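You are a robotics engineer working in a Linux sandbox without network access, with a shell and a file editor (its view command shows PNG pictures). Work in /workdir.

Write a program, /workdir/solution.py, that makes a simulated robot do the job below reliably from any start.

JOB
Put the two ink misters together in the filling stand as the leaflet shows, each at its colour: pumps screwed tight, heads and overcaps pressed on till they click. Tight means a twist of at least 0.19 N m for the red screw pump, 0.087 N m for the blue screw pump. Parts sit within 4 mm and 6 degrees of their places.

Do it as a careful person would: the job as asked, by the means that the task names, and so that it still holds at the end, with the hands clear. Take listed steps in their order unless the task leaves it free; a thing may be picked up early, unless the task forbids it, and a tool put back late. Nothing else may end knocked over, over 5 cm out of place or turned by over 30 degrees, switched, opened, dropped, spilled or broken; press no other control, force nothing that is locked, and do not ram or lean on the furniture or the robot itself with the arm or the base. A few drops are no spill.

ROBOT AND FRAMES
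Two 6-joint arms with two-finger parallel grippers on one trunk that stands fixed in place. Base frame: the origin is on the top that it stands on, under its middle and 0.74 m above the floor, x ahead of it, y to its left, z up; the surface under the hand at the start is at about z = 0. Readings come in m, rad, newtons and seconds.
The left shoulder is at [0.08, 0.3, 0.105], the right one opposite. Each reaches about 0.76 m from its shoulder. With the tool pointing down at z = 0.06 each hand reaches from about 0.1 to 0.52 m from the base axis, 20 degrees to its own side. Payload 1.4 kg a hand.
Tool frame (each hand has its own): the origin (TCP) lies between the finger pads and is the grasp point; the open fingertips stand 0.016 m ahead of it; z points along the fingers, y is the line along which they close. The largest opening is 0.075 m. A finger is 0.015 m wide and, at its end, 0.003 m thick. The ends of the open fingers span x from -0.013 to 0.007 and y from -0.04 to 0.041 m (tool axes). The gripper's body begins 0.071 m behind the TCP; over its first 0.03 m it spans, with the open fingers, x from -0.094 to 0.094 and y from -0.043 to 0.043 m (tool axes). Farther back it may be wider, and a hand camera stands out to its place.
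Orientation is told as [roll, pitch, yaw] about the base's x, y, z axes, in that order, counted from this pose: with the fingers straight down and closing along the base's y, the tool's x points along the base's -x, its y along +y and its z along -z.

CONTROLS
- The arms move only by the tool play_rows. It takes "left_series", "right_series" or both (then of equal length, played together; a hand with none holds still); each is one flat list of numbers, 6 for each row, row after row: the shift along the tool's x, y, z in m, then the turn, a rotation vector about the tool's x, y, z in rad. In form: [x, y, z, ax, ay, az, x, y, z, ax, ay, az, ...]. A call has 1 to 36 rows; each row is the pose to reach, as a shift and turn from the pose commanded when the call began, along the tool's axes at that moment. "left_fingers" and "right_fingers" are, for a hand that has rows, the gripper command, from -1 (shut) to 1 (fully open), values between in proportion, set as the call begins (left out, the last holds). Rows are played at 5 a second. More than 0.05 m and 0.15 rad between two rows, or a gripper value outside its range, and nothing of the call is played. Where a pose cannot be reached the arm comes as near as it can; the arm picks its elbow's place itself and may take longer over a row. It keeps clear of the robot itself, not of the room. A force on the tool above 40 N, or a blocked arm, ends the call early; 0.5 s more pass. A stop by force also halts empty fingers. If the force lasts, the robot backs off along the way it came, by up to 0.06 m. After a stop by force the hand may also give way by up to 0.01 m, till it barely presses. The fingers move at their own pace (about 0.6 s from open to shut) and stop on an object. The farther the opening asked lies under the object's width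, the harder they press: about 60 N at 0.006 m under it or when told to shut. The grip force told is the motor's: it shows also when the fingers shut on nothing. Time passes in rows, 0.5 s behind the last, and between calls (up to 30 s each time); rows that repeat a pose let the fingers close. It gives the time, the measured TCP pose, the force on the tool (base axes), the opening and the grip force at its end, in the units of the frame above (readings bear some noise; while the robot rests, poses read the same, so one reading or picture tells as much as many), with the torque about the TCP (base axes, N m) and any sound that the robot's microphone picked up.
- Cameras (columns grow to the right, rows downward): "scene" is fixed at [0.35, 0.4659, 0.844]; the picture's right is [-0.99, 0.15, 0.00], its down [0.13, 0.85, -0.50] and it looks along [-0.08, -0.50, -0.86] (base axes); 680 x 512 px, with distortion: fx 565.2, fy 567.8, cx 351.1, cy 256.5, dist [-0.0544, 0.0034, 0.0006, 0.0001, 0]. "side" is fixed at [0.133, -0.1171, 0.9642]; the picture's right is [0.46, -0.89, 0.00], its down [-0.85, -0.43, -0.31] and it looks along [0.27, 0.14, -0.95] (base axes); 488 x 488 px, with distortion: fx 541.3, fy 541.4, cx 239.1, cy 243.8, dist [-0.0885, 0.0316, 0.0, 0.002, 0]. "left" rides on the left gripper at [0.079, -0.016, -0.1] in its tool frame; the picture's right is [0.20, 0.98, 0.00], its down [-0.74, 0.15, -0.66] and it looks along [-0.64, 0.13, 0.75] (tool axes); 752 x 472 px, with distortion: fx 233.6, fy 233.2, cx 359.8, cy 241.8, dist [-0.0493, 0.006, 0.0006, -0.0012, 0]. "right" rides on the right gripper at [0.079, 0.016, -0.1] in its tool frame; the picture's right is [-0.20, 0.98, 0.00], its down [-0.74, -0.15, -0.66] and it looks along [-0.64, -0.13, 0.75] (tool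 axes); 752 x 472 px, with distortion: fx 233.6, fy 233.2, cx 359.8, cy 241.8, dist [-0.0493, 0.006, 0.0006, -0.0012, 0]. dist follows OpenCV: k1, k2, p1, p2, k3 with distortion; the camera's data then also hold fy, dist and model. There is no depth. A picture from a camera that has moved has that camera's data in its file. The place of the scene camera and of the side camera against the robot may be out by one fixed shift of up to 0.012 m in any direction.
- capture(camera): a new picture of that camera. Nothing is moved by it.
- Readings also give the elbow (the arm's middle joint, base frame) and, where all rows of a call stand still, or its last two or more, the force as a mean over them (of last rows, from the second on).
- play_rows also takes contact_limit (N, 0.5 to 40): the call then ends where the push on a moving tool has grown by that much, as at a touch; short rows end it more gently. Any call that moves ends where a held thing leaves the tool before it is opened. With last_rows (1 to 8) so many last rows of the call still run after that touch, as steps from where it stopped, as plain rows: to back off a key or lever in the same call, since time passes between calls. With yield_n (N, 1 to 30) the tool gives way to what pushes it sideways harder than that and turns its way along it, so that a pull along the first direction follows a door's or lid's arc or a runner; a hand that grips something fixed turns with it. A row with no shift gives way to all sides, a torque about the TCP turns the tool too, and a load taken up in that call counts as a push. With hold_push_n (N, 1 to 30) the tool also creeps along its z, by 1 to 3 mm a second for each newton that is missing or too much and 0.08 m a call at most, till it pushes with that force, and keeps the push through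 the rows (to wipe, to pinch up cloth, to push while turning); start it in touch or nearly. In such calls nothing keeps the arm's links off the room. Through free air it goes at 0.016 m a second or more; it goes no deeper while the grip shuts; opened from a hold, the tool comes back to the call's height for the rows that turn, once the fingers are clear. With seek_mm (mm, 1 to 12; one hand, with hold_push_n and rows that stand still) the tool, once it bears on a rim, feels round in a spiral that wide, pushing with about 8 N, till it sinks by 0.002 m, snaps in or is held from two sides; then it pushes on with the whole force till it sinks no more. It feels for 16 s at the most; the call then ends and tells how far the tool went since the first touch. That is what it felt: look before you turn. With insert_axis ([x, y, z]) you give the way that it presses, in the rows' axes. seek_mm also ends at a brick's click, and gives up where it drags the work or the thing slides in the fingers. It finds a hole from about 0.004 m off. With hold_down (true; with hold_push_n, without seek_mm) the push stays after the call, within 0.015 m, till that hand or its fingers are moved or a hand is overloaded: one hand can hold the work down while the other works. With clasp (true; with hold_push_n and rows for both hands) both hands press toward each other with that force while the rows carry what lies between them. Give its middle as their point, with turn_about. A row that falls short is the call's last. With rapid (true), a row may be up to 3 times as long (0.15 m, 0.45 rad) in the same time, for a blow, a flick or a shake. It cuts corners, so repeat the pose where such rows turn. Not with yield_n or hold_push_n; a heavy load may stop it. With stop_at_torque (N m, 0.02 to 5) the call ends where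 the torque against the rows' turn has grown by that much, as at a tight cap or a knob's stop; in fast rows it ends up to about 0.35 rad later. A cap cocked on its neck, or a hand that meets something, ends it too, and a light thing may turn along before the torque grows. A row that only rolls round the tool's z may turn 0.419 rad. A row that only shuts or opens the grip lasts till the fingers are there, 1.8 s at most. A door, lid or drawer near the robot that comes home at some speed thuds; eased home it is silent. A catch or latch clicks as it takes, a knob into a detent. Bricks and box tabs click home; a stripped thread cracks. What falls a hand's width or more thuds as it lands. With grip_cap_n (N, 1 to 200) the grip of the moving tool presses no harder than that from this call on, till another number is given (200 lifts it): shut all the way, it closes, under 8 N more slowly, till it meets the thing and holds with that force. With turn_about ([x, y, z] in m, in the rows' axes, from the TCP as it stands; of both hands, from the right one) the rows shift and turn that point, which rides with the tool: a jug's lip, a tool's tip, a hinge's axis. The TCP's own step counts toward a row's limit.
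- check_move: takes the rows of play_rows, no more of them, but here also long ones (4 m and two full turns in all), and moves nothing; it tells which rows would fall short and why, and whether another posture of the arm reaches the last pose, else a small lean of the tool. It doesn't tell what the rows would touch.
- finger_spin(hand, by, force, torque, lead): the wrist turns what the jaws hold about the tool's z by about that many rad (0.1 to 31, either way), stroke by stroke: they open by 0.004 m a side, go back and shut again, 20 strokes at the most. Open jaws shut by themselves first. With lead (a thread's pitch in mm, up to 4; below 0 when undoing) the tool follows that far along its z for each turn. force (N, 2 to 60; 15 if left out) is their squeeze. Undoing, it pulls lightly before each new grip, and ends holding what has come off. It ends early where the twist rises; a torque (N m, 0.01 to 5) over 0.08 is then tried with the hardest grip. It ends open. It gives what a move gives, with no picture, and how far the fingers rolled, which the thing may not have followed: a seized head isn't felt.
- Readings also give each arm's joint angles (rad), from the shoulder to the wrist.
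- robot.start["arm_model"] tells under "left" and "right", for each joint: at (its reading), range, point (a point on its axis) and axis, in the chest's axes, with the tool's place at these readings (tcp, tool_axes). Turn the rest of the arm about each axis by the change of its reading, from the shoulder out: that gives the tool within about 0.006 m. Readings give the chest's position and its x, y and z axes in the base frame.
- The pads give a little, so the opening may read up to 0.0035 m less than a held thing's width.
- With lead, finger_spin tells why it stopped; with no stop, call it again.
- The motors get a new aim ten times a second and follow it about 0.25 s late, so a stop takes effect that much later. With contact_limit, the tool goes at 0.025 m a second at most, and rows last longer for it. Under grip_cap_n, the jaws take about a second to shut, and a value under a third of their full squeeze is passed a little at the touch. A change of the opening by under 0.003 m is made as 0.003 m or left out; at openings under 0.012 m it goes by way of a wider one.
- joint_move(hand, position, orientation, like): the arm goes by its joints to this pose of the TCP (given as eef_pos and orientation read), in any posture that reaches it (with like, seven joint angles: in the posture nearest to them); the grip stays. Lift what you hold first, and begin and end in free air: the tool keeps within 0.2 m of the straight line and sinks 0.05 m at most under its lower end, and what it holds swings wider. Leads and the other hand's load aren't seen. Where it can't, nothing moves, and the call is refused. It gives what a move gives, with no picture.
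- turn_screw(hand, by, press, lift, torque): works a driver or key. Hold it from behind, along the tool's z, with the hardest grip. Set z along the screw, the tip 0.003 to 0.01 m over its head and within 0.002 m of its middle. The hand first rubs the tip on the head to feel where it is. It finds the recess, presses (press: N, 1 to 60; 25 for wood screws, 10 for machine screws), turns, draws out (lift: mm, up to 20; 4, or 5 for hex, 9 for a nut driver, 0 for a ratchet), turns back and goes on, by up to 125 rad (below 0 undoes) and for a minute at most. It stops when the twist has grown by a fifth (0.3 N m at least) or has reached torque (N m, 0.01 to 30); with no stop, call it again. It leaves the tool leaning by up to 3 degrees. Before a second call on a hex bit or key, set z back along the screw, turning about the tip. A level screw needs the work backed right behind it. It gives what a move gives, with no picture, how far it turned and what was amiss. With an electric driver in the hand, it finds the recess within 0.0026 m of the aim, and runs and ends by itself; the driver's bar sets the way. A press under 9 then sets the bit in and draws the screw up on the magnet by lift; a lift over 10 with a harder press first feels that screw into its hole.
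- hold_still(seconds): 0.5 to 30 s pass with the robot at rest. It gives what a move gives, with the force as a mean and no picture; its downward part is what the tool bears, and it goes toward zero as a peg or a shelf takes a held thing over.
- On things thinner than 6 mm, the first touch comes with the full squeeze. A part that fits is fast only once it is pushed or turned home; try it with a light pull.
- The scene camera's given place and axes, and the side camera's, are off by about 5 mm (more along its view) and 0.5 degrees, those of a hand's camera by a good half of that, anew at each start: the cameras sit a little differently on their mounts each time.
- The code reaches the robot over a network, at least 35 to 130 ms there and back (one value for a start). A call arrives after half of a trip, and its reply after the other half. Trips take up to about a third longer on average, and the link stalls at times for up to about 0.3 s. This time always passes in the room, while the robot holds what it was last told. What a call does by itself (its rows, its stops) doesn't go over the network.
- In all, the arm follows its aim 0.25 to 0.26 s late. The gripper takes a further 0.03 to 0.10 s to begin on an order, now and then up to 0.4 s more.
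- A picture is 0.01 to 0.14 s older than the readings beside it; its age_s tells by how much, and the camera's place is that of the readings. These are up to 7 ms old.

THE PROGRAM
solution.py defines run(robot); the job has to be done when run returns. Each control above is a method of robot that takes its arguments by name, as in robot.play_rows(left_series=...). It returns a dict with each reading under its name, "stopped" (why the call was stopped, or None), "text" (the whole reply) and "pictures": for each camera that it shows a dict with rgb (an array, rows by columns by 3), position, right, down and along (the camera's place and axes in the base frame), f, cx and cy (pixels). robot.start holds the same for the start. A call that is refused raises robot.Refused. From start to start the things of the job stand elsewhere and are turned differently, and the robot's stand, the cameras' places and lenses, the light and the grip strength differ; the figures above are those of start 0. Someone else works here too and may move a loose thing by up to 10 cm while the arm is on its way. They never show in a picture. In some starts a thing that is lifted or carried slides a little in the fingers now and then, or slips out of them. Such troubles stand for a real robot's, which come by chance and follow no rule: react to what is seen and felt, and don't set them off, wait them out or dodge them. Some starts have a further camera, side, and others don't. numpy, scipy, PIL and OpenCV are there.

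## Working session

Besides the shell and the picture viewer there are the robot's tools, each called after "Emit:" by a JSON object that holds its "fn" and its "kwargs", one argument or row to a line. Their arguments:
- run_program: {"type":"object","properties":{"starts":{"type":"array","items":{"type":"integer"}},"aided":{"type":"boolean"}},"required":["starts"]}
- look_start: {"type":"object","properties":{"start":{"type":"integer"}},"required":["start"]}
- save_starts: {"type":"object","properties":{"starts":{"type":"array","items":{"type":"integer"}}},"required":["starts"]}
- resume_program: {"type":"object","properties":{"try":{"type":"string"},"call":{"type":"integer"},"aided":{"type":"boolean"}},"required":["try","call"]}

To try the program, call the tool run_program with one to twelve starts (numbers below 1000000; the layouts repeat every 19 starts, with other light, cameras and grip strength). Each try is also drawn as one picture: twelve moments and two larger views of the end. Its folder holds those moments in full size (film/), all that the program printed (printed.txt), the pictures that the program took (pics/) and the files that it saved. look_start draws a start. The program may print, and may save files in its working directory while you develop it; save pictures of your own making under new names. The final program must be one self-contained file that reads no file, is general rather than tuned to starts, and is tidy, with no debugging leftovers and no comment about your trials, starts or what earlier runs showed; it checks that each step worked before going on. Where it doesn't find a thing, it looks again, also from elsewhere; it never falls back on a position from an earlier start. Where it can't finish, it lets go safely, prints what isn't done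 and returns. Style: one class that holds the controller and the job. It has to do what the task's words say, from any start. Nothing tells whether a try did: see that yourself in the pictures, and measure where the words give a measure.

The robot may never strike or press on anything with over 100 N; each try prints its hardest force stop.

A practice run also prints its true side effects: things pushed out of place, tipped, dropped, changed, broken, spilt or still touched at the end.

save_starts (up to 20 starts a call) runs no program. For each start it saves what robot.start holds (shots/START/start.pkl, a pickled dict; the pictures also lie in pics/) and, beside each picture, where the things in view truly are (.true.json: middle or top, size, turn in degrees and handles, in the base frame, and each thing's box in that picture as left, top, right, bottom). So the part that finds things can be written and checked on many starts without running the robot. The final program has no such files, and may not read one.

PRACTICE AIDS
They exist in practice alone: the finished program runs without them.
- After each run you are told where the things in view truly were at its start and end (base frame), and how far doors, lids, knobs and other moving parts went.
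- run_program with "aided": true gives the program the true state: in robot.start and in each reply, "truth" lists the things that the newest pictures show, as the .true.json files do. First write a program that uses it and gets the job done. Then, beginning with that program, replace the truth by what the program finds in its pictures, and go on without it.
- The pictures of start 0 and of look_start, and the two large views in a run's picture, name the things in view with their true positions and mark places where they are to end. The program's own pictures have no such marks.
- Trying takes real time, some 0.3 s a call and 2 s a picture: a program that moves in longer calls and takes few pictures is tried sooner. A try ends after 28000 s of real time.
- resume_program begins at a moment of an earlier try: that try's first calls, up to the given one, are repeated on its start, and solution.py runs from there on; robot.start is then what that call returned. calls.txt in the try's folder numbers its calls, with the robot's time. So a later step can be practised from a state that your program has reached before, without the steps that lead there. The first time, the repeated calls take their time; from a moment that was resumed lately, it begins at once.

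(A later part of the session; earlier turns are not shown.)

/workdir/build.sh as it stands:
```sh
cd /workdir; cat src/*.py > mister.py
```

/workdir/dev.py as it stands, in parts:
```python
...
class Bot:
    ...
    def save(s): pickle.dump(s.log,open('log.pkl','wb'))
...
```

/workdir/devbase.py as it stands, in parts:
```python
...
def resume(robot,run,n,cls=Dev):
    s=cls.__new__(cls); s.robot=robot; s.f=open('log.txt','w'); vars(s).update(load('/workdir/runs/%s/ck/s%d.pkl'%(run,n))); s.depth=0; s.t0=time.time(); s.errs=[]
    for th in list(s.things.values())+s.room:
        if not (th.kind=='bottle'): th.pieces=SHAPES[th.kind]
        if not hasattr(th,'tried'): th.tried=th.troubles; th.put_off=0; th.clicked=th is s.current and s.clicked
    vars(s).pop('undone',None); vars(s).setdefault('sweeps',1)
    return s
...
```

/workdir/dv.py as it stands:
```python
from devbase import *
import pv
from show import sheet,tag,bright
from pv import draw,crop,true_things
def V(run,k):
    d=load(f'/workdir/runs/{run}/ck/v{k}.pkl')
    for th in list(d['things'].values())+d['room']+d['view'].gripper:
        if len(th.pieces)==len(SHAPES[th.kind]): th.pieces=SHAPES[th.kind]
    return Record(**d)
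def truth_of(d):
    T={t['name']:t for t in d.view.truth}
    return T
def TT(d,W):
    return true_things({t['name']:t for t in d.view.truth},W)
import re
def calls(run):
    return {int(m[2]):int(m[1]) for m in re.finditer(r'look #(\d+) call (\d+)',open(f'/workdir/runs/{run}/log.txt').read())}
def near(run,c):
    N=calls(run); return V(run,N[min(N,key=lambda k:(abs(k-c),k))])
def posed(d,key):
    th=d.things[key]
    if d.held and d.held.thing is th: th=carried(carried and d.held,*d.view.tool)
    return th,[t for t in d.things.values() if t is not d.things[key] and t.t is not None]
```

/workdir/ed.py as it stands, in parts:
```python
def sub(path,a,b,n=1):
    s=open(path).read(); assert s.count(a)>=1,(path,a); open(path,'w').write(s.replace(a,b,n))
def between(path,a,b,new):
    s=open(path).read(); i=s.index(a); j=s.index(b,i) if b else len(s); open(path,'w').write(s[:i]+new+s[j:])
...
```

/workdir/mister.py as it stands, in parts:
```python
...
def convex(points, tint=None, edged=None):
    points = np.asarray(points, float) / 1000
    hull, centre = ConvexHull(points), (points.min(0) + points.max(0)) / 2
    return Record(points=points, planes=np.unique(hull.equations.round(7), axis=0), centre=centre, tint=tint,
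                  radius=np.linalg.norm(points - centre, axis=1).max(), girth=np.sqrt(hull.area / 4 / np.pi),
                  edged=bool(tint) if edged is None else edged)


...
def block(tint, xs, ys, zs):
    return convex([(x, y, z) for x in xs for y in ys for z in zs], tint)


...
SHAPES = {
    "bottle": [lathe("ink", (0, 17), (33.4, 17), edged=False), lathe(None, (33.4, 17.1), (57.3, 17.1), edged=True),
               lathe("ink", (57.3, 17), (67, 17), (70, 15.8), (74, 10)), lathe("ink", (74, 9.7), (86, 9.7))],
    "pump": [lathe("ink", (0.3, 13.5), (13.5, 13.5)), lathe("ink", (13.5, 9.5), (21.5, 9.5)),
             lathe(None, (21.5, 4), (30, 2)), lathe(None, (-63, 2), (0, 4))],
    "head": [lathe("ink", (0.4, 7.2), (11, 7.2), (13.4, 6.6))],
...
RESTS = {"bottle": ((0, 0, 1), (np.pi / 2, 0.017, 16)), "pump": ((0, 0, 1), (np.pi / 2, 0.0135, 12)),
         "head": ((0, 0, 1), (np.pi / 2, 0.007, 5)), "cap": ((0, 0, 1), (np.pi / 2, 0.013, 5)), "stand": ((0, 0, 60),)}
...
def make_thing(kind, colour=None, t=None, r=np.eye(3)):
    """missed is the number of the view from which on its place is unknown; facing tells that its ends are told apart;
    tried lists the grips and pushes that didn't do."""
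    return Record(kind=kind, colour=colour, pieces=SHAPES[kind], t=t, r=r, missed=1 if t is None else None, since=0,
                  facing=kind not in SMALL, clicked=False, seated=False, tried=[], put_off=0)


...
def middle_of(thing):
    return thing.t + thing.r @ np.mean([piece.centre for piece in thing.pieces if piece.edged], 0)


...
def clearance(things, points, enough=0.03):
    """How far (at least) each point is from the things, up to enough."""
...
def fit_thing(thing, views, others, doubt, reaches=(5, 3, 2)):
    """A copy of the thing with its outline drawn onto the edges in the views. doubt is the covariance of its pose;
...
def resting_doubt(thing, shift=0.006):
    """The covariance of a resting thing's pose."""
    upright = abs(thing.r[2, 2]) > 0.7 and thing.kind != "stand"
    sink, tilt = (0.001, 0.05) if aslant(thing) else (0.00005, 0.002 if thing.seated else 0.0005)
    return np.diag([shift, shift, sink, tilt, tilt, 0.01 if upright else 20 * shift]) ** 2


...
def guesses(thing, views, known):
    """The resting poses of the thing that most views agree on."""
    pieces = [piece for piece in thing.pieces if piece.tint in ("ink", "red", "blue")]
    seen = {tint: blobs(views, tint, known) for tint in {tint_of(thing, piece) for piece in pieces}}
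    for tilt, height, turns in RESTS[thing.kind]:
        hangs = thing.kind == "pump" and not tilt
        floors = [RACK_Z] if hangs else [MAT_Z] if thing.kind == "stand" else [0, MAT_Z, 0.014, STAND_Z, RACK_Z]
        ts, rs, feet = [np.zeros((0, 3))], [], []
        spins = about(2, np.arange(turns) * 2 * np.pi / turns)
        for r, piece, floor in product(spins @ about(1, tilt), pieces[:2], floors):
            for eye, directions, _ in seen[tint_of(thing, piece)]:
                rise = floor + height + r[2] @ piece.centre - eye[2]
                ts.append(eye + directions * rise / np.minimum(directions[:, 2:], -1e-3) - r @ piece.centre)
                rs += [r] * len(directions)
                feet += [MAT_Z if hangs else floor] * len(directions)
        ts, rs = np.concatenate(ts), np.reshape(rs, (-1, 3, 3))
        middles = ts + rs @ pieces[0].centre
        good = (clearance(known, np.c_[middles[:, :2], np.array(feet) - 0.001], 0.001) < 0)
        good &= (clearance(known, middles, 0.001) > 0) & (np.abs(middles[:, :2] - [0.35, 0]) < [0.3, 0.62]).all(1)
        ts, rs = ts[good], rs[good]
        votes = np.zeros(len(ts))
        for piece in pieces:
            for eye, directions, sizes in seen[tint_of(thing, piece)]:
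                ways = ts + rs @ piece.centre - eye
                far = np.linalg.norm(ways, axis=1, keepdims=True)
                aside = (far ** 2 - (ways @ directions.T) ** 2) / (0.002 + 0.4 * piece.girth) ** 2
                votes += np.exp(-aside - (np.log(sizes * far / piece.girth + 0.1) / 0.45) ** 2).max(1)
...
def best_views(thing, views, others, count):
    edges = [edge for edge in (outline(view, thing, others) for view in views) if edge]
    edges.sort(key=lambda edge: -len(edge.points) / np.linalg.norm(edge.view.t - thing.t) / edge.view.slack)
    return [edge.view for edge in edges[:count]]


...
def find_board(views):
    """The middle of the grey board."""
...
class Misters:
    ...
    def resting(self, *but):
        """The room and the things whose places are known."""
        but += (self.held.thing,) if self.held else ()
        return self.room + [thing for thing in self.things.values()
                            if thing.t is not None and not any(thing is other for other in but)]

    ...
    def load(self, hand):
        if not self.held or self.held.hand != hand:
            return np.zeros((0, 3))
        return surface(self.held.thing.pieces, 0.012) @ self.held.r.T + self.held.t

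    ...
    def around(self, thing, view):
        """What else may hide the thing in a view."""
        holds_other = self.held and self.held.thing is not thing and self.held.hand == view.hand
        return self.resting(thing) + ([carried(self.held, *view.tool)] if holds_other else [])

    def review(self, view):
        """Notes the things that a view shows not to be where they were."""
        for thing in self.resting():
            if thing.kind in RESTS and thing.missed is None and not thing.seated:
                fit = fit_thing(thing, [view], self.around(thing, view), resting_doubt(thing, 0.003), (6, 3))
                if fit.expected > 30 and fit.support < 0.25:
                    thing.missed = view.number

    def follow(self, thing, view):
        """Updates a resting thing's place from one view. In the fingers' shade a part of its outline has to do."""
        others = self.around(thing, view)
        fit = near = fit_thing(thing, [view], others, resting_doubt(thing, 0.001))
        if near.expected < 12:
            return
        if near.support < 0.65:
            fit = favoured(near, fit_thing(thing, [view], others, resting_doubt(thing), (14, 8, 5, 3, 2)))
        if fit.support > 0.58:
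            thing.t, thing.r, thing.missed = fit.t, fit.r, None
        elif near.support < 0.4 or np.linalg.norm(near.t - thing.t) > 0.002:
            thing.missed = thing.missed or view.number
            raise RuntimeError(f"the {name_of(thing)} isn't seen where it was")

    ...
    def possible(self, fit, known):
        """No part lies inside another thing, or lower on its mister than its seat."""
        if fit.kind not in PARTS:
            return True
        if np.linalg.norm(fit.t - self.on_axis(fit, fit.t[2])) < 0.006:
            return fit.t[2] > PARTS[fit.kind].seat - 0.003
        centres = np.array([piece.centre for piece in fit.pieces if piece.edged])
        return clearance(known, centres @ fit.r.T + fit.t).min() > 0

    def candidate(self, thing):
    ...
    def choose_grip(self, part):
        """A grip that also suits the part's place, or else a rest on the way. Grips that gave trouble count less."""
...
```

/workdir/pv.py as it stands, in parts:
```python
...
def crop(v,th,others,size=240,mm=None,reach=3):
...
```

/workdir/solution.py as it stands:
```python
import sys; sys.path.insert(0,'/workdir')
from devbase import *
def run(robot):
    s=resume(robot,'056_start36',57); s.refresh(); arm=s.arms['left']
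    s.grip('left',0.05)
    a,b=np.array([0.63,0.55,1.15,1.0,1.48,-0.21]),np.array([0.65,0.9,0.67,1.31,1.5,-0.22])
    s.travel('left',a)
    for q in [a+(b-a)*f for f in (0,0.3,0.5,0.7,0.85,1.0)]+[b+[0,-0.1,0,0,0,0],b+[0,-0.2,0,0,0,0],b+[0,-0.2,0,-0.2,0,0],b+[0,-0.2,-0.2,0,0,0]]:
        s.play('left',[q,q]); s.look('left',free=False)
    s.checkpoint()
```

```bash
cd /workdir && cat ed.py && grep -n '"board"\|self.room' src/*.py && cat > /tmp/lf17.py <<'E'
import sys,glob,re,json
sys.path.insert(0,'/workdir')
from dv import *
S=load('/workdir/runs/056_start36/ck/s87.pkl'); h=S['things']['head','red']
S71=load('/workdir/runs/056_start36/ck/s71.pkl'); b=S71['things']['bottle','red']
print(clearance([b],middle_of(h)[None]),clearance([S['things']['bottle','red']],middle_of(h)[None]))
known=[t for k,t in S71['things'].items() if k!=('head','red')]+S71['room']
views=[v for v in S['views'] if 27<=v.number<=33]
f=fit_thing(h,best_views(h,views,known,8),known,resting_doubt(h)); print(f.support,f.expected,f.sightings)
E
sh py /tmp/lf17.py
```

```text
def sub(path,a,b,n=1):
    s=open(path).read(); assert s.count(a)>=1,(path,a); open(path,'w').write(s.replace(a,b,n))
def between(path,a,b,new):
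    s=open(path).read(); i=s.index(a); j=s.index(b,i) if b else len(s); open(path,'w').write(s[:i]+new+s[j:])
H,V,S,E,P,C=['/workdir/src/'+n for n in ('10_head.py','20_view.py','30_shapes.py','40_seeing.py','45_planning.py','50_control.py')]
src/30_shapes.py:36:    "board": [block(None, (-170, 170), (-420, 420), (0, 8)),
src/50_control.py:15:        self.room = [make_thing("table", None, np.zeros(3))]
src/50_control.py:181:        return self.room + [thing for thing in self.things.values()
src/50_control.py:304:        known = self.room + [make_thing("board", None, find_board(self.views))]
src/50_control.py:320:        self.room += [make_thing("board", None, find_board(self.views))]
src/50_control.py:321:        self.room += [make_thing("base", None, (arm.points[0] + arm.errors[:3]) * [1, 1, 0])
src/50_control.py:409:        spots = self.room[1].t + list(product(np.arange(-0.11, 0.11, 0.02), np.arange(-0.34, 0.35, 0.02), [0.03]))
src/50_control.py:410:        openness = clearance(self.resting(part)[len(self.room):], spots, 0.07)
src/50_control.py:453:        middle, things = middle_of(part), self.resting(part)[len(self.room):]
[0.] [0.]
0.6570427441355858 47 4
```

```bash
cd /workdir && cp mister.py /tmp/mister_before.py && cat > /tmp/e1.py <<'E'
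import sys; sys.path.insert(0,'/workdir')
from ed import *
sub(S,'''    "board": [block(None, (-170, 170), (-420, 420), (0, 8)),
              convex([(x, y, z) for x, z in ((172, 0), (365, 265), (600, 265), (600, 0)) for y in (-900, 900)])],
''','''    "board": [block(None, (-170, 170), (-420, 420), (0, 8))],
    "leaflet": [convex([(x, y, z) for x, z in ((172, 0), (313, 265), (600, 265), (600, 0)) for y in (-900, 900)])],
''')
sub(C,'''        self.room += [make_thing("board", None, find_board(self.views))]
''','''        middle = find_board(self.views)
        self.room += [make_thing("board", None, middle), make_thing("leaflet", None, middle)]
''')
sub(E,'''    for tilt, height, turns in RESTS[thing.kind]:
        hangs''','''    level = [other for other in known if other.kind != "leaflet"]
    for tilt, height, turns in RESTS[thing.kind]:
        hangs''')
sub(E,'''        good = (clearance(known, np.c_[middles[:, :2], np.array(feet) - 0.001], 0.001) < 0)
''','''        good = clearance(level, np.c_[middles[:, :2], np.array(feet) - 0.001], 0.001) < 0
''')
between(C,'    def review(self, view):','    def follow(self',
'''    def review(self, view):
        """Notes the things that a view shows not to be where they were. If they are many, the view is at fault."""
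        fits = [(thing, fit_thing(thing, [view], self.around(thing, view), resting_doubt(thing, 0.003), (6, 3)))
                for thing in self.resting() if thing.kind in RESTS and thing.missed is None and not thing.seated]
        gone = [thing for thing, fit in fits if fit.expected > 30 and fit.support < 0.25]
        if len(gone) > 2:
            view.slack = 2.0
        else:
            for thing in gone:
                thing.missed = view.number

''')
sub(C,'return clearance(known, centres @ fit.r.T + fit.t).min() > 0\n','return clearance(known, centres @ fit.r.T + fit.t).min() > 0.003\n')
sub('/workdir/devbase.py',"    vars(s).pop('undone',None);","    if len(s.room)==4: s.room.insert(2,make_thing('leaflet',None,s.room[1].t))\n    vars(s).pop('undone',None);")
E
sh py /tmp/e1.py && sh build.sh && awk 'length>120' src/*.py; sed -i 's/^print(clearance(\[b\],middle_of(h)\[None\])/print(1000*clearance([b],middle_of(h)[None])/' /tmp/lf17.py; sh py /tmp/lf17.py
cat > /tmp/chk.py <<'E'
# grips chosen with the steeper leaflet, at every pick of recent runs
import sys,glob,re,importlib.util
sys.path.insert(0,'/workdir')
from devbase import *
from multiprocessing import Pool
os.chdir('/tmp')
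jobs=[]
for run in sorted(glob.glob('/workdir/runs/05[1246]*'))+sorted(glob.glob('/workdir/runs/04[67]*')):
    L=open(run+'/log.txt').read().split('\n'); n=None
    for i,l in enumerate(L):
        m=re.match(r'== CK (\d+)',l)
        if m and L[i+1].startswith('pick'): jobs.append((run.split('/')[-1],int(m[1]),L[i+1].split()[1]))
OLD=[convex([(x, y, z) for x, z in ((172, 0), (365, 265), (600, 265), (600, 0)) for y in (-900, 900)])]
def one(j):
    run,n,name=j
    try: s=resume(None,run,n)
    except Exception as e: return j,None
    col,kind=name.split('_'); part=s.things[kind,col]
    if part.t[0]<s.room[1].t[0]+0.04: return j,None
    out=[]
    for pieces in (OLD,SHAPES['leaflet']):
        s.room[2].pieces=pieces; p=s.choose_grip(part); out.append(p and (p.hand,int(p.style),round(float(p.merit),2)))
    return j,((part.t[0]-s.room[1].t[0])*1000,out)
if __name__=='__main__':
    R=[r for r in Pool(6).map(one,jobs) if r[1]]
    print(len(jobs),len(R))
    for j,(x,o) in R:
        if (o[0] is None)!=(o[1] is None) or o[0] and (o[0][2]-o[1][2]>0.08): print(j,'%.0f'%x,o)
E
nproc; time sh py /tmp/chk.py
```

```text
[0.19] [0.]
0.6570427441355858 47 4
2
202 99
('046_start19', 545, 'blue_cap') 131 [('left', 36, 0.14), ('right', 37, 0.04)]
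real	5m6.580s
user	9m50.803s
sys	0m7.276s
```

```bash
cd /workdir && sh build.sh && cp mister.py solution.py && python3 -m py_compile solution.py && grep -n "open(\|pickle\|truth\|/workdir" solution.py
```

```text
(no output)
```

Emit:
{"fn": "run_program", "kwargs": {
  "starts": [38,39,40,41,42]
}}

```text
start 38: the program ran to its end; ended at 1428 s after 526 calls; force stops 0; side effects: none; picture: runs/060_start38/film.png
truly, at the start (base frame, m): filling stand middle [0.315, 0.053, 0.023], turned -2.0 degrees; red spray bottle middle [0.323, -0.105, 0.051], turned 79.0 degrees; blue spray bottle middle [0.385, 0.134, 0.051], turned -104.0 degrees; red screw pump middle [0.425, -0.173, 0.066], turned -90.0 degrees; red spray head middle [0.349, -0.038, 0.015], turned -115.0 degrees; red overcap middle [0.366, 0.292, 0.021], turned -88.0 degrees; blue screw pump middle [0.425, -0.107, 0.066], turned -90.0 degrees; blue spray head middle [0.287, 0.266, 0.015], turned 109.0 degrees; blue overcap middle [0.473, -0.001, 0.021], turned 166.0 degrees; pump rack middle [0.425, -0.14, 0.045], turned -90.0 degrees; mister project board middle [0.355, 0.1, 0.004], turned -90.0 degrees; mister leaflet middle [0.629, 0.09, 0.133], turned -91.0 degrees; folded teal t-shirt middle [0.326, -0.704, 0.01], turned -91.0 degrees; folded teal t-shirt middle [0.321, -0.709, 0.03], turned -89.0 degrees
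truly, at the end (base frame, m): filling stand middle [0.315, 0.053, 0.023], turned -3.0 degrees; red spray bottle middle [0.27, 0.062, 0.055], turned -64.0 degrees; blue spray bottle middle [0.361, 0.059, 0.055], turned 30.0 degrees; red screw pump middle [0.27, 0.062, 0.072], turned 140.0 degrees; red spray head middle [0.27, 0.062, 0.121], turned -19.0 degrees; red overcap middle [0.27, 0.062, 0.12], turned 152.0 degrees; blue screw pump middle [0.361, 0.059, 0.072], turned 76.0 degrees; blue spray head middle [0.361, 0.059, 0.121], turned 30.0 degrees; blue overcap middle [0.361, 0.059, 0.12], turned -91.0 degrees; pump rack middle [0.425, -0.14, 0.045], turned -90.0 degrees; mister project board middle [0.355, 0.1, 0.004], turned -90.0 degrees; folded teal t-shirt middle [0.321, -0.709, 0.03], turned -89.0 degrees; folded teal t-shirt middle [0.326, -0.704, 0.01], turned -91.0 degrees
Both misters are put together.

start 39: the program ran to its end; ended at 1255 s after 487 calls; force stops 0; side effects: none; picture: runs/060_start39/film.png
truly, at the start (base frame, m): filling stand middle [0.327, 0.037, 0.023], turned 106.0 degrees; red spray bottle middle [0.474, -0.098, 0.051], turned 9.0 degrees; blue spray bottle middle [0.459, 0.044, 0.051], turned -99.0 degrees; red screw pump middle [0.425, -0.223, 0.066], turned -90.0 degrees; red spray head middle [0.305, -0.118, 0.015], turned -69.0 degrees; red overcap middle [0.366, 0.247, 0.021], turned 118.0 degrees; blue screw pump middle [0.425, -0.157, 0.066], turned -90.0 degrees; blue spray head middle [0.38, 0.203, 0.015], turned 24.0 degrees; blue overcap middle [0.456, -0.041, 0.021], turned 136.0 degrees; pump rack middle [0.425, -0.19, 0.045], turned -90.0 degrees; mister project board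 middle [0.355, 0.05, 0.004], turned -90.0 degrees; mister leaflet middle [0.625, 0.05, 0.133], turned -90.0 degrees
truly, at the end (base frame, m): filling stand middle [0.327, 0.037, 0.023], turned 106.0 degrees; red spray bottle middle [0.331, -0.01, 0.055], turned 172.0 degrees; blue spray bottle middle [0.308, 0.077, 0.055], turned 88.0 degrees; red screw pump middle [0.331, -0.01, 0.072], turned 92.0 degrees; red spray head middle [0.331, -0.01, 0.121], turned -106.0 degrees; red overcap middle [0.331, -0.01, 0.12], turned -178.0 degrees; blue screw pump middle [0.308, 0.077, 0.072], turned 137.0 degrees; blue spray head middle [0.308, 0.077, 0.121], turned 14.0 degrees; blue overcap middle [0.308, 0.077, 0.12], turned -179.0 degrees; pump rack middle [0.425, -0.19, 0.045], turned -90.0 degrees; mister project board middle [0.355, 0.05, 0.004], turned -90.0 degrees; folded teal t-shirt middle [0.321, -0.759, 0.03], turned -89.0 degrees; folded teal t-shirt middle [0.326, -0.754, 0.01], turned -91.0 degrees
Both misters are put together.

start 40: the program ran to its end; ended at 1319 s after 527 calls; force stops 0; side effects: none; picture: runs/060_start40/film.png
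truly, at the start (base frame, m): filling stand middle [0.291, 0.074, 0.023], turned 150.0 degrees; red spray bottle middle [0.455, 0.09, 0.051], turned -100.0 degrees; blue spray bottle middle [0.35, 0.264, 0.051], turned 82.0 degrees; red screw pump middle [0.425, -0.173, 0.066], turned -90.0 degrees; red spray head middle [0.282, -0.033, 0.015], turned -62.0 degrees; red overcap middle [0.367, 0.323, 0.021], turned 123.0 degrees; blue screw pump middle [0.425, -0.107, 0.066], turned -90.0 degrees; blue spray head middle [0.289, 0.206, 0.015], turned 41.0 degrees; blue overcap middle [0.455, 0.02, 0.024], turned -90.0 degrees; pump rack middle [0.425, -0.14, 0.045], turned -90.0 degrees; mister project board middle [0.355, 0.1, 0.004], turned -90.0 degrees; mister leaflet middle [0.625, 0.1, 0.133], turned -90.0 degrees; folded teal t-shirt middle [0.326, -0.704, 0.01], turned -91.0 degrees; folded teal t-shirt middle [0.321, -0.709, 0.03], turned -89.0 degrees
truly, at the end (base frame, m): filling stand middle [0.291, 0.074, 0.023], turned 150.0 degrees; red spray bottle middle [0.327, 0.046, 0.055], turned 84.0 degrees; blue spray bottle middle [0.248, 0.089, 0.055], turned -116.0 degrees; red screw pump middle [0.327, 0.046, 0.072], turned -141.0 degrees; red spray head middle [0.327, 0.046, 0.121], turned -70.0 degrees; red overcap middle [0.327, 0.046, 0.12], turned 78.0 degrees; blue screw pump middle [0.248, 0.089, 0.072], turned 144.0 degrees; blue spray head middle [0.248, 0.089, 0.121], turned 60.0 degrees; blue overcap middle [0.248, 0.089, 0.12], turned -88.0 degrees; pump rack middle [0.425, -0.14, 0.045], turned -90.0 degrees; mister project board middle [0.355, 0.1, 0.004], turned -90.0 degrees; folded teal t-shirt middle [0.321, -0.709, 0.03], turned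 -89.0 degrees; folded teal t-shirt middle [0.326, -0.704, 0.01], turned -91.0 degrees; mister leaflet middle [0.625, 0.1, 0.133], turned -90.0 degrees
Both misters are put together.

start 41: the program ran to its end; ended at 1284 s after 499 calls; force stops 0; side effects: none; picture: runs/060_start41/film.png
truly, at the start (base frame, m): filling stand middle [0.295, -0.027, 0.023], turned 88.0 degrees; red spray bottle middle [0.452, 0.161, 0.051], turned -93.0 degrees; blue spray bottle middle [0.393, 0.195, 0.051], turned 165.0 degrees; red screw pump middle [0.425, -0.273, 0.066], turned -90.0 degrees; red spray head middle [0.294, -0.166, 0.015], turned -176.0 degrees; red overcap middle [0.335, 0.2, 0.024], turned -90.0 degrees; blue screw pump middle [0.425, -0.207, 0.066], turned -90.0 degrees; blue spray head middle [0.33, 0.112, 0.015], turned -114.0 degrees; blue overcap middle [0.397, -0.045, 0.021], turned 1.0 degrees; pump rack middle [0.425, -0.24, 0.045], turned -90.0 degrees; mister project board middle [0.355, 0.0, 0.004], turned -90.0 degrees; mister leaflet middle [0.625, 0.0, 0.133], turned -90.0 degrees
truly, at the end (base frame, m): filling stand middle [0.295, -0.027, 0.023], turned 88.0 degrees; red spray bottle middle [0.284, -0.073, 0.055], turned 59.0 degrees; blue spray bottle middle [0.29, 0.017, 0.055], turned -37.0 degrees; red screw pump middle [0.284, -0.073, 0.072], turned 164.0 degrees; red spray head middle [0.284, -0.073, 0.121], turned -172.0 degrees; red overcap middle [0.284, -0.073, 0.12], turned -66.0 degrees; blue screw pump middle [0.29, 0.017, 0.072], turned 138.0 degrees; blue overcap middle [0.29, 0.017, 0.12], turned 36.0 degrees; pump rack middle [0.425, -0.24, 0.045], turned -90.0 degrees; mister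 project board middle [0.355, 0.0, 0.004], turned -90.0 degrees
Both misters are put together.

start 42: the program ran to its end; ended at 1417 s after 533 calls; force stops 0; side effects: none; picture: runs/060_start42/film.png
truly, at the start (base frame, m): filling stand middle [0.275, 0.1, 0.023], turned -90.0 degrees; red spray bottle middle [0.401, 0.299, 0.051], turned -66.0 degrees; blue spray bottle middle [0.333, 0.106, 0.051], turned 1.0 degrees; red screw pump middle [0.375, -0.173, 0.066], turned -90.0 degrees; red spray head middle [0.258, -0.068, 0.015], turned 2.0 degrees; red overcap middle [0.331, 0.306, 0.021], turned -93.0 degrees; blue screw pump middle [0.375, -0.107, 0.066], turned -90.0 degrees; blue spray head middle [0.283, 0.248, 0.015], turned -70.0 degrees; blue overcap middle [0.367, 0.0, 0.021], turned -53.0 degrees; pump rack middle [0.375, -0.14, 0.045], turned -90.0 degrees; mister project board middle [0.305, 0.1, 0.004], turned -90.0 degrees; mister leaflet middle [0.575, 0.1, 0.133], turned -90.0 degrees; folded teal t-shirt middle [0.276, -0.704, 0.01], turned -91.0 degrees; folded teal t-shirt middle [0.271, -0.709, 0.03], turned -89.0 degrees
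truly, at the end (base frame, m): filling stand middle [0.275, 0.1, 0.023], turned -90.0 degrees; red spray bottle middle [0.284, 0.144, 0.055], turned 99.0 degrees; blue spray bottle middle [0.284, 0.054, 0.055], turned 176.0 degrees; red screw pump middle [0.284, 0.144, 0.072], turned 148.0 degrees; red spray head middle [0.284, 0.144, 0.121], turned 22.0 degrees; red overcap middle [0.284, 0.144, 0.12], turned 118.0 degrees; blue screw pump middle [0.284, 0.054, 0.072], turned 134.0 degrees; blue spray head middle [0.284, 0.054, 0.121], turned -119.0 degrees; blue overcap middle [0.284, 0.054, 0.12], turned -87.0 degrees; pump rack middle [0.375, -0.14, 0.045], turned -90.0 degrees; mister project board middle [0.305, 0.1, 0.004], turned -90.0 degrees; folded teal t-shirt middle [0.271, -0.709, 0.03], turned -89.0 degrees; folded teal t-shirt middle [0.276, -0.704, 0.01], turned -91.0 degrees; mister leaflet middle [0.575, 0.1, 0.133], turned -90.0 degrees
Both misters are put together.
```

```bash
cd /workdir && cmp solution.py mister.py && for s in 38 39 40 41 42; do echo "$s: $(cat runs/060_start$s/printed.txt | tr '\n' ' ')"; done; ls runs/060_start41; ls runs/060_start41/film; tail -3 runs/060_start41/calls.txt; python3 - <<'E'
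from PIL import Image
ims=[Image.open(f'/workdir/runs/060_start{s}/film.png').crop((0,600,640,1000)) for s in (38,39,40,41,42)]
W=Image.new('RGB',(640*3,800))
for i,im in enumerate(ims): W.paste(im,(640*(i%3),400*(i//3)))
import glob
ims=[Image.open(sorted(glob.glob(f'/workdir/runs/060_start{s}/film/*.png'))[-1]).convert('RGB') for s in (38,39,40,41,42)]
w,h=ims[0].size
W=Image.new('RGB',(w*3,h*2))
for i,im in enumerate(ims): W.paste(im,(w*(i%3),h*(i//3)))
W.save('/workdir/view/a.png'); print(W.size)
E
```

```text
38: Both misters are put together. 
39: Both misters are put together. 
40: Both misters are put together. 
41: Both misters are put together. 
42: Both misters are put together. 
calls.txt
film
film.png
pics
printed.txt
solution.py
00_0s.png
01_34s.png
02_100s.png
03_129s.png
04_199s.png
05_282s.png
06_410s.png
07_577s.png
08_796s.png
09_937s.png
10_1102s.png
11_1284s.png
497 1279.5 s play_rows
498 1279.5 s capture
499 1283.7 s play_rows
(1920, 800)
```

View /workdir/view/a.png

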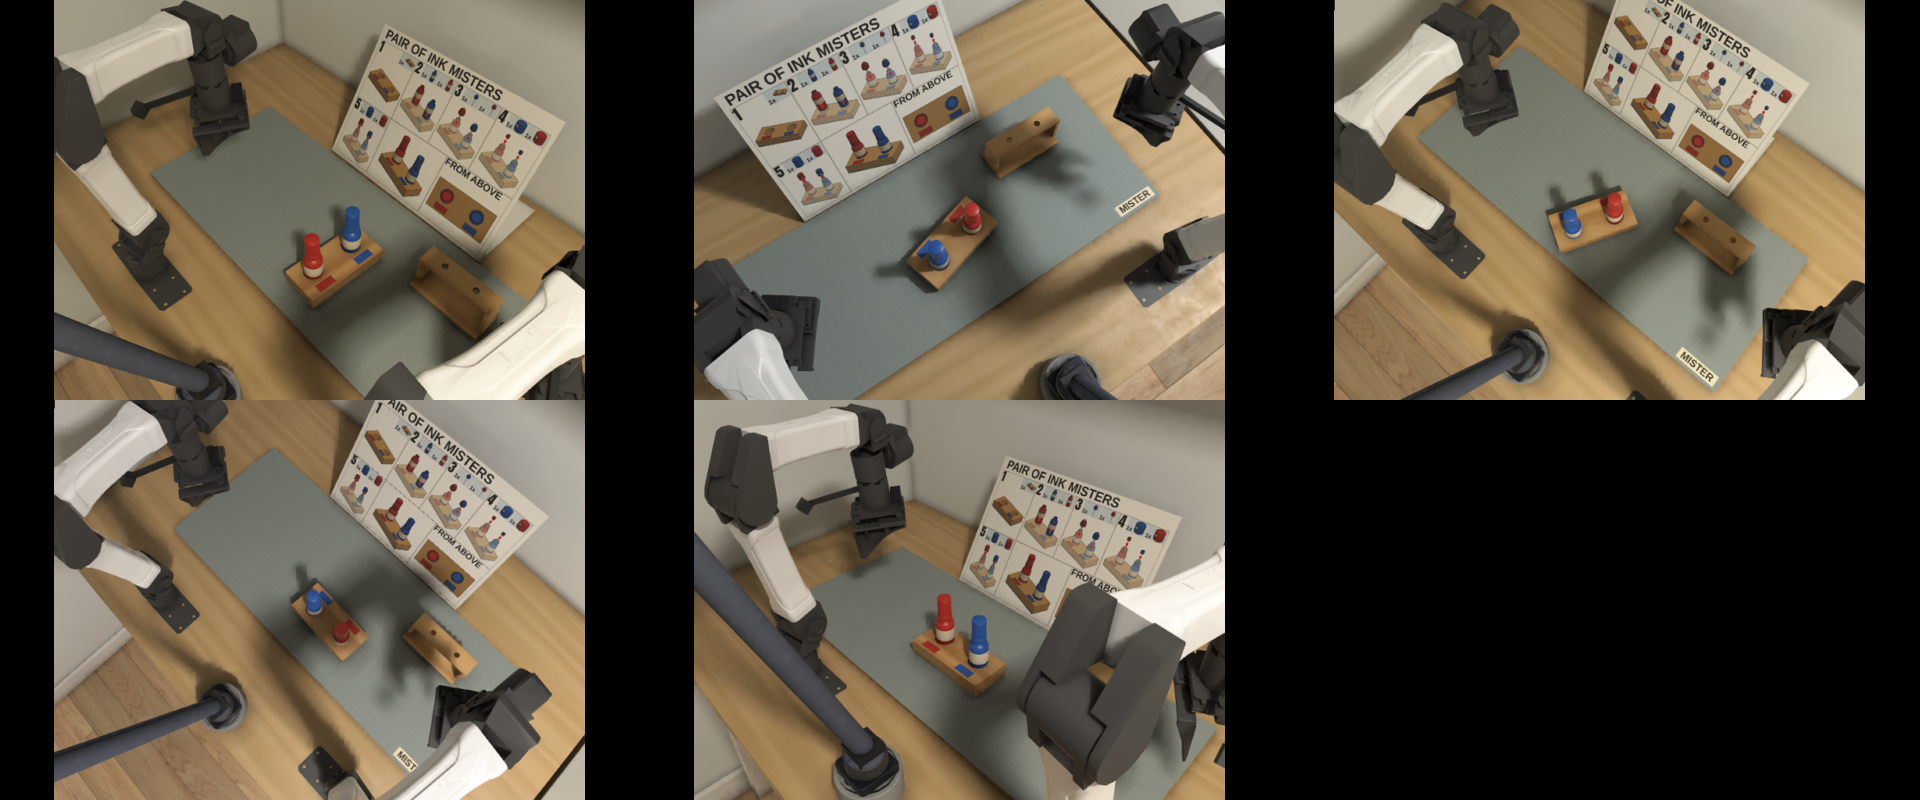

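```bash
cd /workdir && python3 - <<'E'
from PIL import Image
import glob
fs=sorted(f for f in glob.glob('/workdir/runs/060_start41/pics/*.png'))
fs=sorted(fs,key=lambda f:int(f.split('/')[-1].split('_')[0])); print(len(fs))
sel=fs[-30::4][:6]; print([f.split('/')[-1] for f in sel])
W=Image.new('RGB',(600*3,376*2))
for i,f in enumerate(sel): W.paste(Image.open(f).convert('RGB').resize((600,376)),(600*(i%3),376*(i//3)))
W.save('/workdir/view/a.png')
E
```

```text
140
['456_left.png', '474_right.png', '484_right.png', '499_right.png', '510_right.png', '521_right.png']
```

View /workdir/view/a.png

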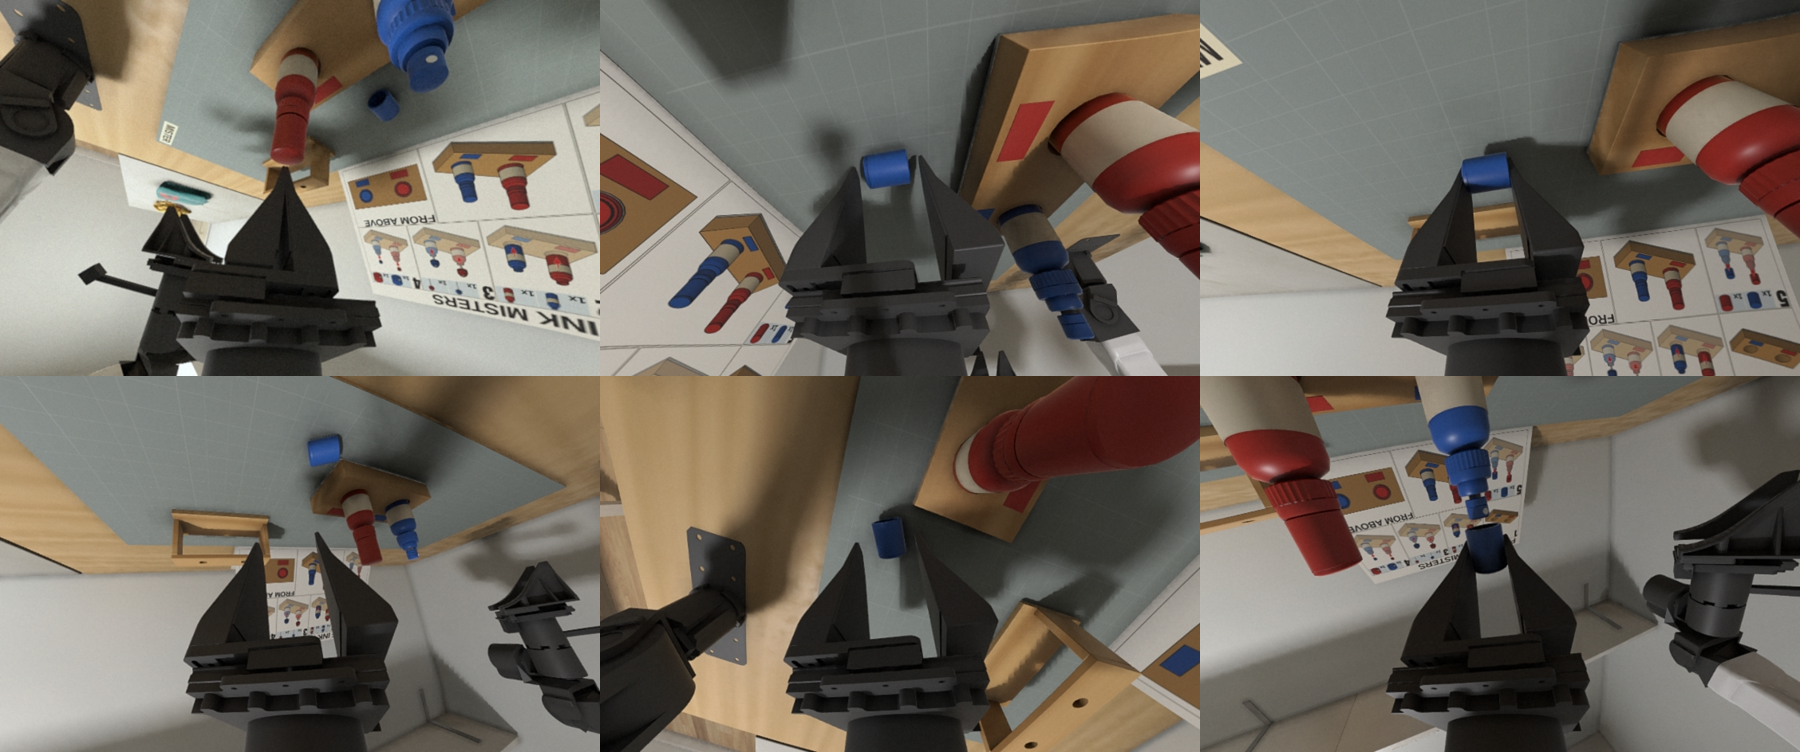

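Emit:
{"fn": "run_program", "kwargs": {
  "starts": [43,44,45,46,47]
}}

```text
start 43: the program ran to its end; ended at 1364 s after 511 calls; force stops 0; side effects: none; picture: runs/061_start43/film.png
truly, at the start (base frame, m): filling stand middle [0.327, 0.043, 0.023], turned 150.0 degrees; red spray bottle middle [0.308, 0.205, 0.051], turned -89.0 degrees; blue spray bottle middle [0.446, 0.169, 0.051], turned -132.0 degrees; red screw pump middle [0.41, -0.266, 0.066], turned -84.0 degrees; red spray head middle [0.374, -0.13, 0.015], turned -52.0 degrees; red overcap middle [0.355, 0.173, 0.021], turned -1.0 degrees; blue screw pump middle [0.413, -0.197, 0.066], turned -90.0 degrees; blue spray head middle [0.28, 0.157, 0.015], turned 14.0 degrees; blue overcap middle [0.405, -0.09, 0.021], turned 176.0 degrees; pump rack middle [0.413, -0.23, 0.045], turned -90.0 degrees; mister project board middle [0.343, 0.01, 0.004], turned -90.0 degrees; mister leaflet middle [0.628, 0.012, 0.133], turned -91.0 degrees
truly, at the end (base frame, m): filling stand middle [0.327, 0.043, 0.023], turned 150.0 degrees; red spray bottle middle [0.364, 0.013, 0.055], turned 19.0 degrees; blue spray bottle middle [0.284, 0.058, 0.055], turned 66.0 degrees; red screw pump middle [0.364, 0.013, 0.072], turned 91.0 degrees; red spray head middle [0.364, 0.013, 0.121], turned -22.0 degrees; red overcap middle [0.364, 0.013, 0.12], turned 73.0 degrees; blue screw pump middle [0.284, 0.058, 0.072], turned 141.0 degrees; blue overcap middle [0.284, 0.058, 0.12], turned 70.0 degrees; pump rack middle [0.413, -0.23, 0.045], turned -90.0 degrees; mister project board middle [0.343, 0.01, 0.004], turned -90.0 degrees
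Both misters are put together.

start 44: the program ran to its end; ended at 1435 s after 544 calls; force stops 0; side effects: none; picture: runs/061_start44/film.png
truly, at the start (base frame, m): filling stand middle [0.325, 0.0, 0.023], turned -90.0 degrees; red spray bottle middle [0.46, 0.023, 0.051], turned -136.0 degrees; blue spray bottle middle [0.399, 0.195, 0.051], turned -1.0 degrees; red screw pump middle [0.425, -0.273, 0.066], turned -90.0 degrees; red spray head middle [0.301, -0.163, 0.015], turned -24.0 degrees; red overcap middle [0.319, 0.176, 0.021], turned -30.0 degrees; blue screw pump middle [0.425, -0.207, 0.066], turned -90.0 degrees; blue spray head middle [0.338, 0.115, 0.015], turned 17.0 degrees; blue overcap middle [0.389, -0.054, 0.021], turned 5.0 degrees; pump rack middle [0.425, -0.24, 0.045], turned -90.0 degrees; mister project board middle [0.355, 0.0, 0.004], turned -90.0 degrees; mister leaflet middle [0.629, 0.02, 0.133], turned -89.0 degrees
truly, at the end (base frame, m): filling stand middle [0.325, 0.0, 0.023], turned -90.0 degrees; red spray bottle middle [0.335, 0.045, 0.055], turned 51.0 degrees; blue spray bottle middle [0.332, -0.045, 0.055], turned 151.0 degrees; red screw pump middle [0.335, 0.045, 0.072], turned 146.0 degrees; red spray head middle [0.335, 0.045, 0.121], turned -62.0 degrees; red overcap middle [0.335, 0.045, 0.12], turned 106.0 degrees; blue screw pump middle [0.332, -0.045, 0.072], turned 130.0 degrees; blue overcap middle [0.332, -0.045, 0.12], turned -158.0 degrees; pump rack middle [0.425, -0.24, 0.045], turned -90.0 degrees; mister project board middle [0.355, 0.0, 0.004], turned -90.0 degrees
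Both misters are put together.

start 45: the program ran to its end; ended at 1301 s after 495 calls; force stops 0; side effects: none; picture: runs/061_start45/film.png
truly, at the start (base frame, m): filling stand middle [0.282, 0.013, 0.023], turned 76.0 degrees; red spray bottle middle [0.383, 0.049, 0.051], turned 1.0 degrees; blue spray bottle middle [0.381, -0.02, 0.051], turned -155.0 degrees; red screw pump middle [0.425, -0.273, 0.066], turned -90.0 degrees; red spray head middle [0.281, -0.13, 0.015], turned -114.0 degrees; red overcap middle [0.285, 0.179, 0.021], turned -167.0 degrees; blue screw pump middle [0.425, -0.207, 0.066], turned -90.0 degrees; blue spray head middle [0.325, 0.13, 0.015], turned -90.0 degrees; blue overcap middle [0.481, -0.041, 0.021], turned 166.0 degrees; pump rack middle [0.425, -0.24, 0.045], turned -90.0 degrees; mister project board middle [0.355, 0.0, 0.004], turned -90.0 degrees; mister leaflet middle [0.625, 0.0, 0.133], turned -90.0 degrees
truly, at the end (base frame, m): filling stand middle [0.282, 0.013, 0.023], turned 75.0 degrees; red spray bottle middle [0.262, -0.029, 0.055], turned 61.0 degrees; blue spray bottle middle [0.285, 0.059, 0.055], turned 37.0 degrees; red screw pump middle [0.262, -0.029, 0.072], turned 1.0 degrees; red spray head middle [0.262, -0.029, 0.121], turned -113.0 degrees; red overcap middle [0.262, -0.029, 0.12], turned -62.0 degrees; blue screw pump middle [0.285, 0.059, 0.072], turned 142.0 degrees; blue spray head middle [0.285, 0.059, 0.121], turned -139.0 degrees; blue overcap middle [0.285, 0.059, 0.12], turned -152.0 degrees; pump rack middle [0.425, -0.24, 0.045], turned -90.0 degrees; mister project board middle [0.355, 0.0, 0.004], turned -90.0 degrees
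Both misters are put together.

start 46: the program ran to its end; ended at 7271 s after 3830 calls; force stops 0; side effects: none; picture: runs/061_start46/film.png
truly, at the start (base frame, m): filling stand middle [0.378, 0.035, 0.023], turned 136.0 degrees; red spray bottle middle [0.27, -0.188, 0.051], turned 120.0 degrees; blue spray bottle middle [0.389, 0.215, 0.051], turned -108.0 degrees; red screw pump middle [0.412, -0.262, 0.066], turned -88.0 degrees; red spray head middle [0.317, -0.119, 0.014], turned -94.0 degrees; red overcap middle [0.326, 0.211, 0.023], turned -90.0 degrees; blue screw pump middle [0.413, -0.196, 0.066], turned -90.0 degrees; blue spray head middle [0.355, 0.156, 0.014], turned -60.0 degrees; blue overcap middle [0.462, -0.088, 0.021], turned 70.0 degrees; pump rack middle [0.414, -0.229, 0.045], turned -90.0 degrees; mister project board middle [0.345, 0.011, 0.004], turned -90.0 degrees; mister leaflet middle [0.625, 0.0, 0.133], turned -90.0 degrees
truly, at the end (base frame, m): filling stand middle [0.378, 0.035, 0.023], turned 136.0 degrees; red spray bottle middle [0.357, -0.14, 0.025], turned 119.0 degrees; blue spray bottle middle [0.339, 0.061, 0.055], turned -138.0 degrees; red screw pump middle [0.373, -0.132, 0.025], turned -62.0 degrees; red spray head middle [0.317, -0.118, 0.015], turned -94.0 degrees; red overcap middle [0.326, 0.211, 0.024], turned -90.0 degrees; blue screw pump middle [0.413, -0.196, 0.066], turned -90.0 degrees; blue spray head middle [0.355, 0.156, 0.015], turned -60.0 degrees; blue overcap middle [0.463, -0.085, 0.02], turned 86.0 degrees; pump rack middle [0.414, -0.229, 0.045], turned -90.0 degrees; mister project board middle [0.345, 0.011, 0.004], turned -90.0 degrees
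Stopped, since the red bottle isn't found. Not done: red bottle, red pump, blue pump, red head, blue head, red cap, blue cap.

start 47: the program ran to its end; ended at 1791 s after 650 calls; force stops 0; side effects: none; picture: runs/061_start47/film.png
truly, at the start (base frame, m): filling stand middle [0.313, 0.097, 0.023], turned -91.0 degrees; red spray bottle middle [0.391, 0.104, 0.051], turned 129.0 degrees; blue spray bottle middle [0.307, 0.303, 0.051], turned -154.0 degrees; red screw pump middle [0.407, -0.179, 0.066], turned -91.0 degrees; red spray head middle [0.363, -0.009, 0.015], turned 111.0 degrees; red overcap middle [0.37, 0.279, 0.021], turned 38.0 degrees; blue screw pump middle [0.408, -0.113, 0.066], turned -91.0 degrees; blue spray head middle [0.378, 0.162, 0.015], turned 37.0 degrees; blue overcap middle [0.439, 0.02, 0.021], turned 102.0 degrees; pump rack middle [0.408, -0.146, 0.045], turned -91.0 degrees; mister project board middle [0.343, 0.096, 0.004], turned -91.0 degrees; mister leaflet middle [0.625, 0.1, 0.133], turned -90.0 degrees; folded teal t-shirt middle [0.326, -0.704, 0.01], turned -91.0 degrees; folded teal t-shirt middle [0.321, -0.709, 0.03], turned -89.0 degrees
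truly, at the end (base frame, m): filling stand middle [0.313, 0.097, 0.023], turned -92.0 degrees; red spray bottle middle [0.321, 0.142, 0.055], turned -38.0 degrees; blue spray bottle middle [0.319, 0.052, 0.055], turned 5.0 degrees; red screw pump middle [0.321, 0.142, 0.072], turned 160.0 degrees; red overcap middle [0.321, 0.142, 0.12], turned 52.0 degrees; blue screw pump middle [0.319, 0.052, 0.072], turned 73.0 degrees; blue overcap middle [0.319, 0.052, 0.12], turned -160.0 degrees; pump rack middle [0.408, -0.146, 0.045], turned -91.0 degrees; mister project board middle [0.343, 0.096, 0.004], turned -91.0 degrees; folded teal t-shirt middle [0.321, -0.709, 0.03], turned -89.0 degrees; folded teal t-shirt middle [0.326, -0.704, 0.01], turned -91.0 degrees; mister leaflet middle [0.625, 0.1, 0.133], turned -90.0 degrees
Both misters are put together.
```

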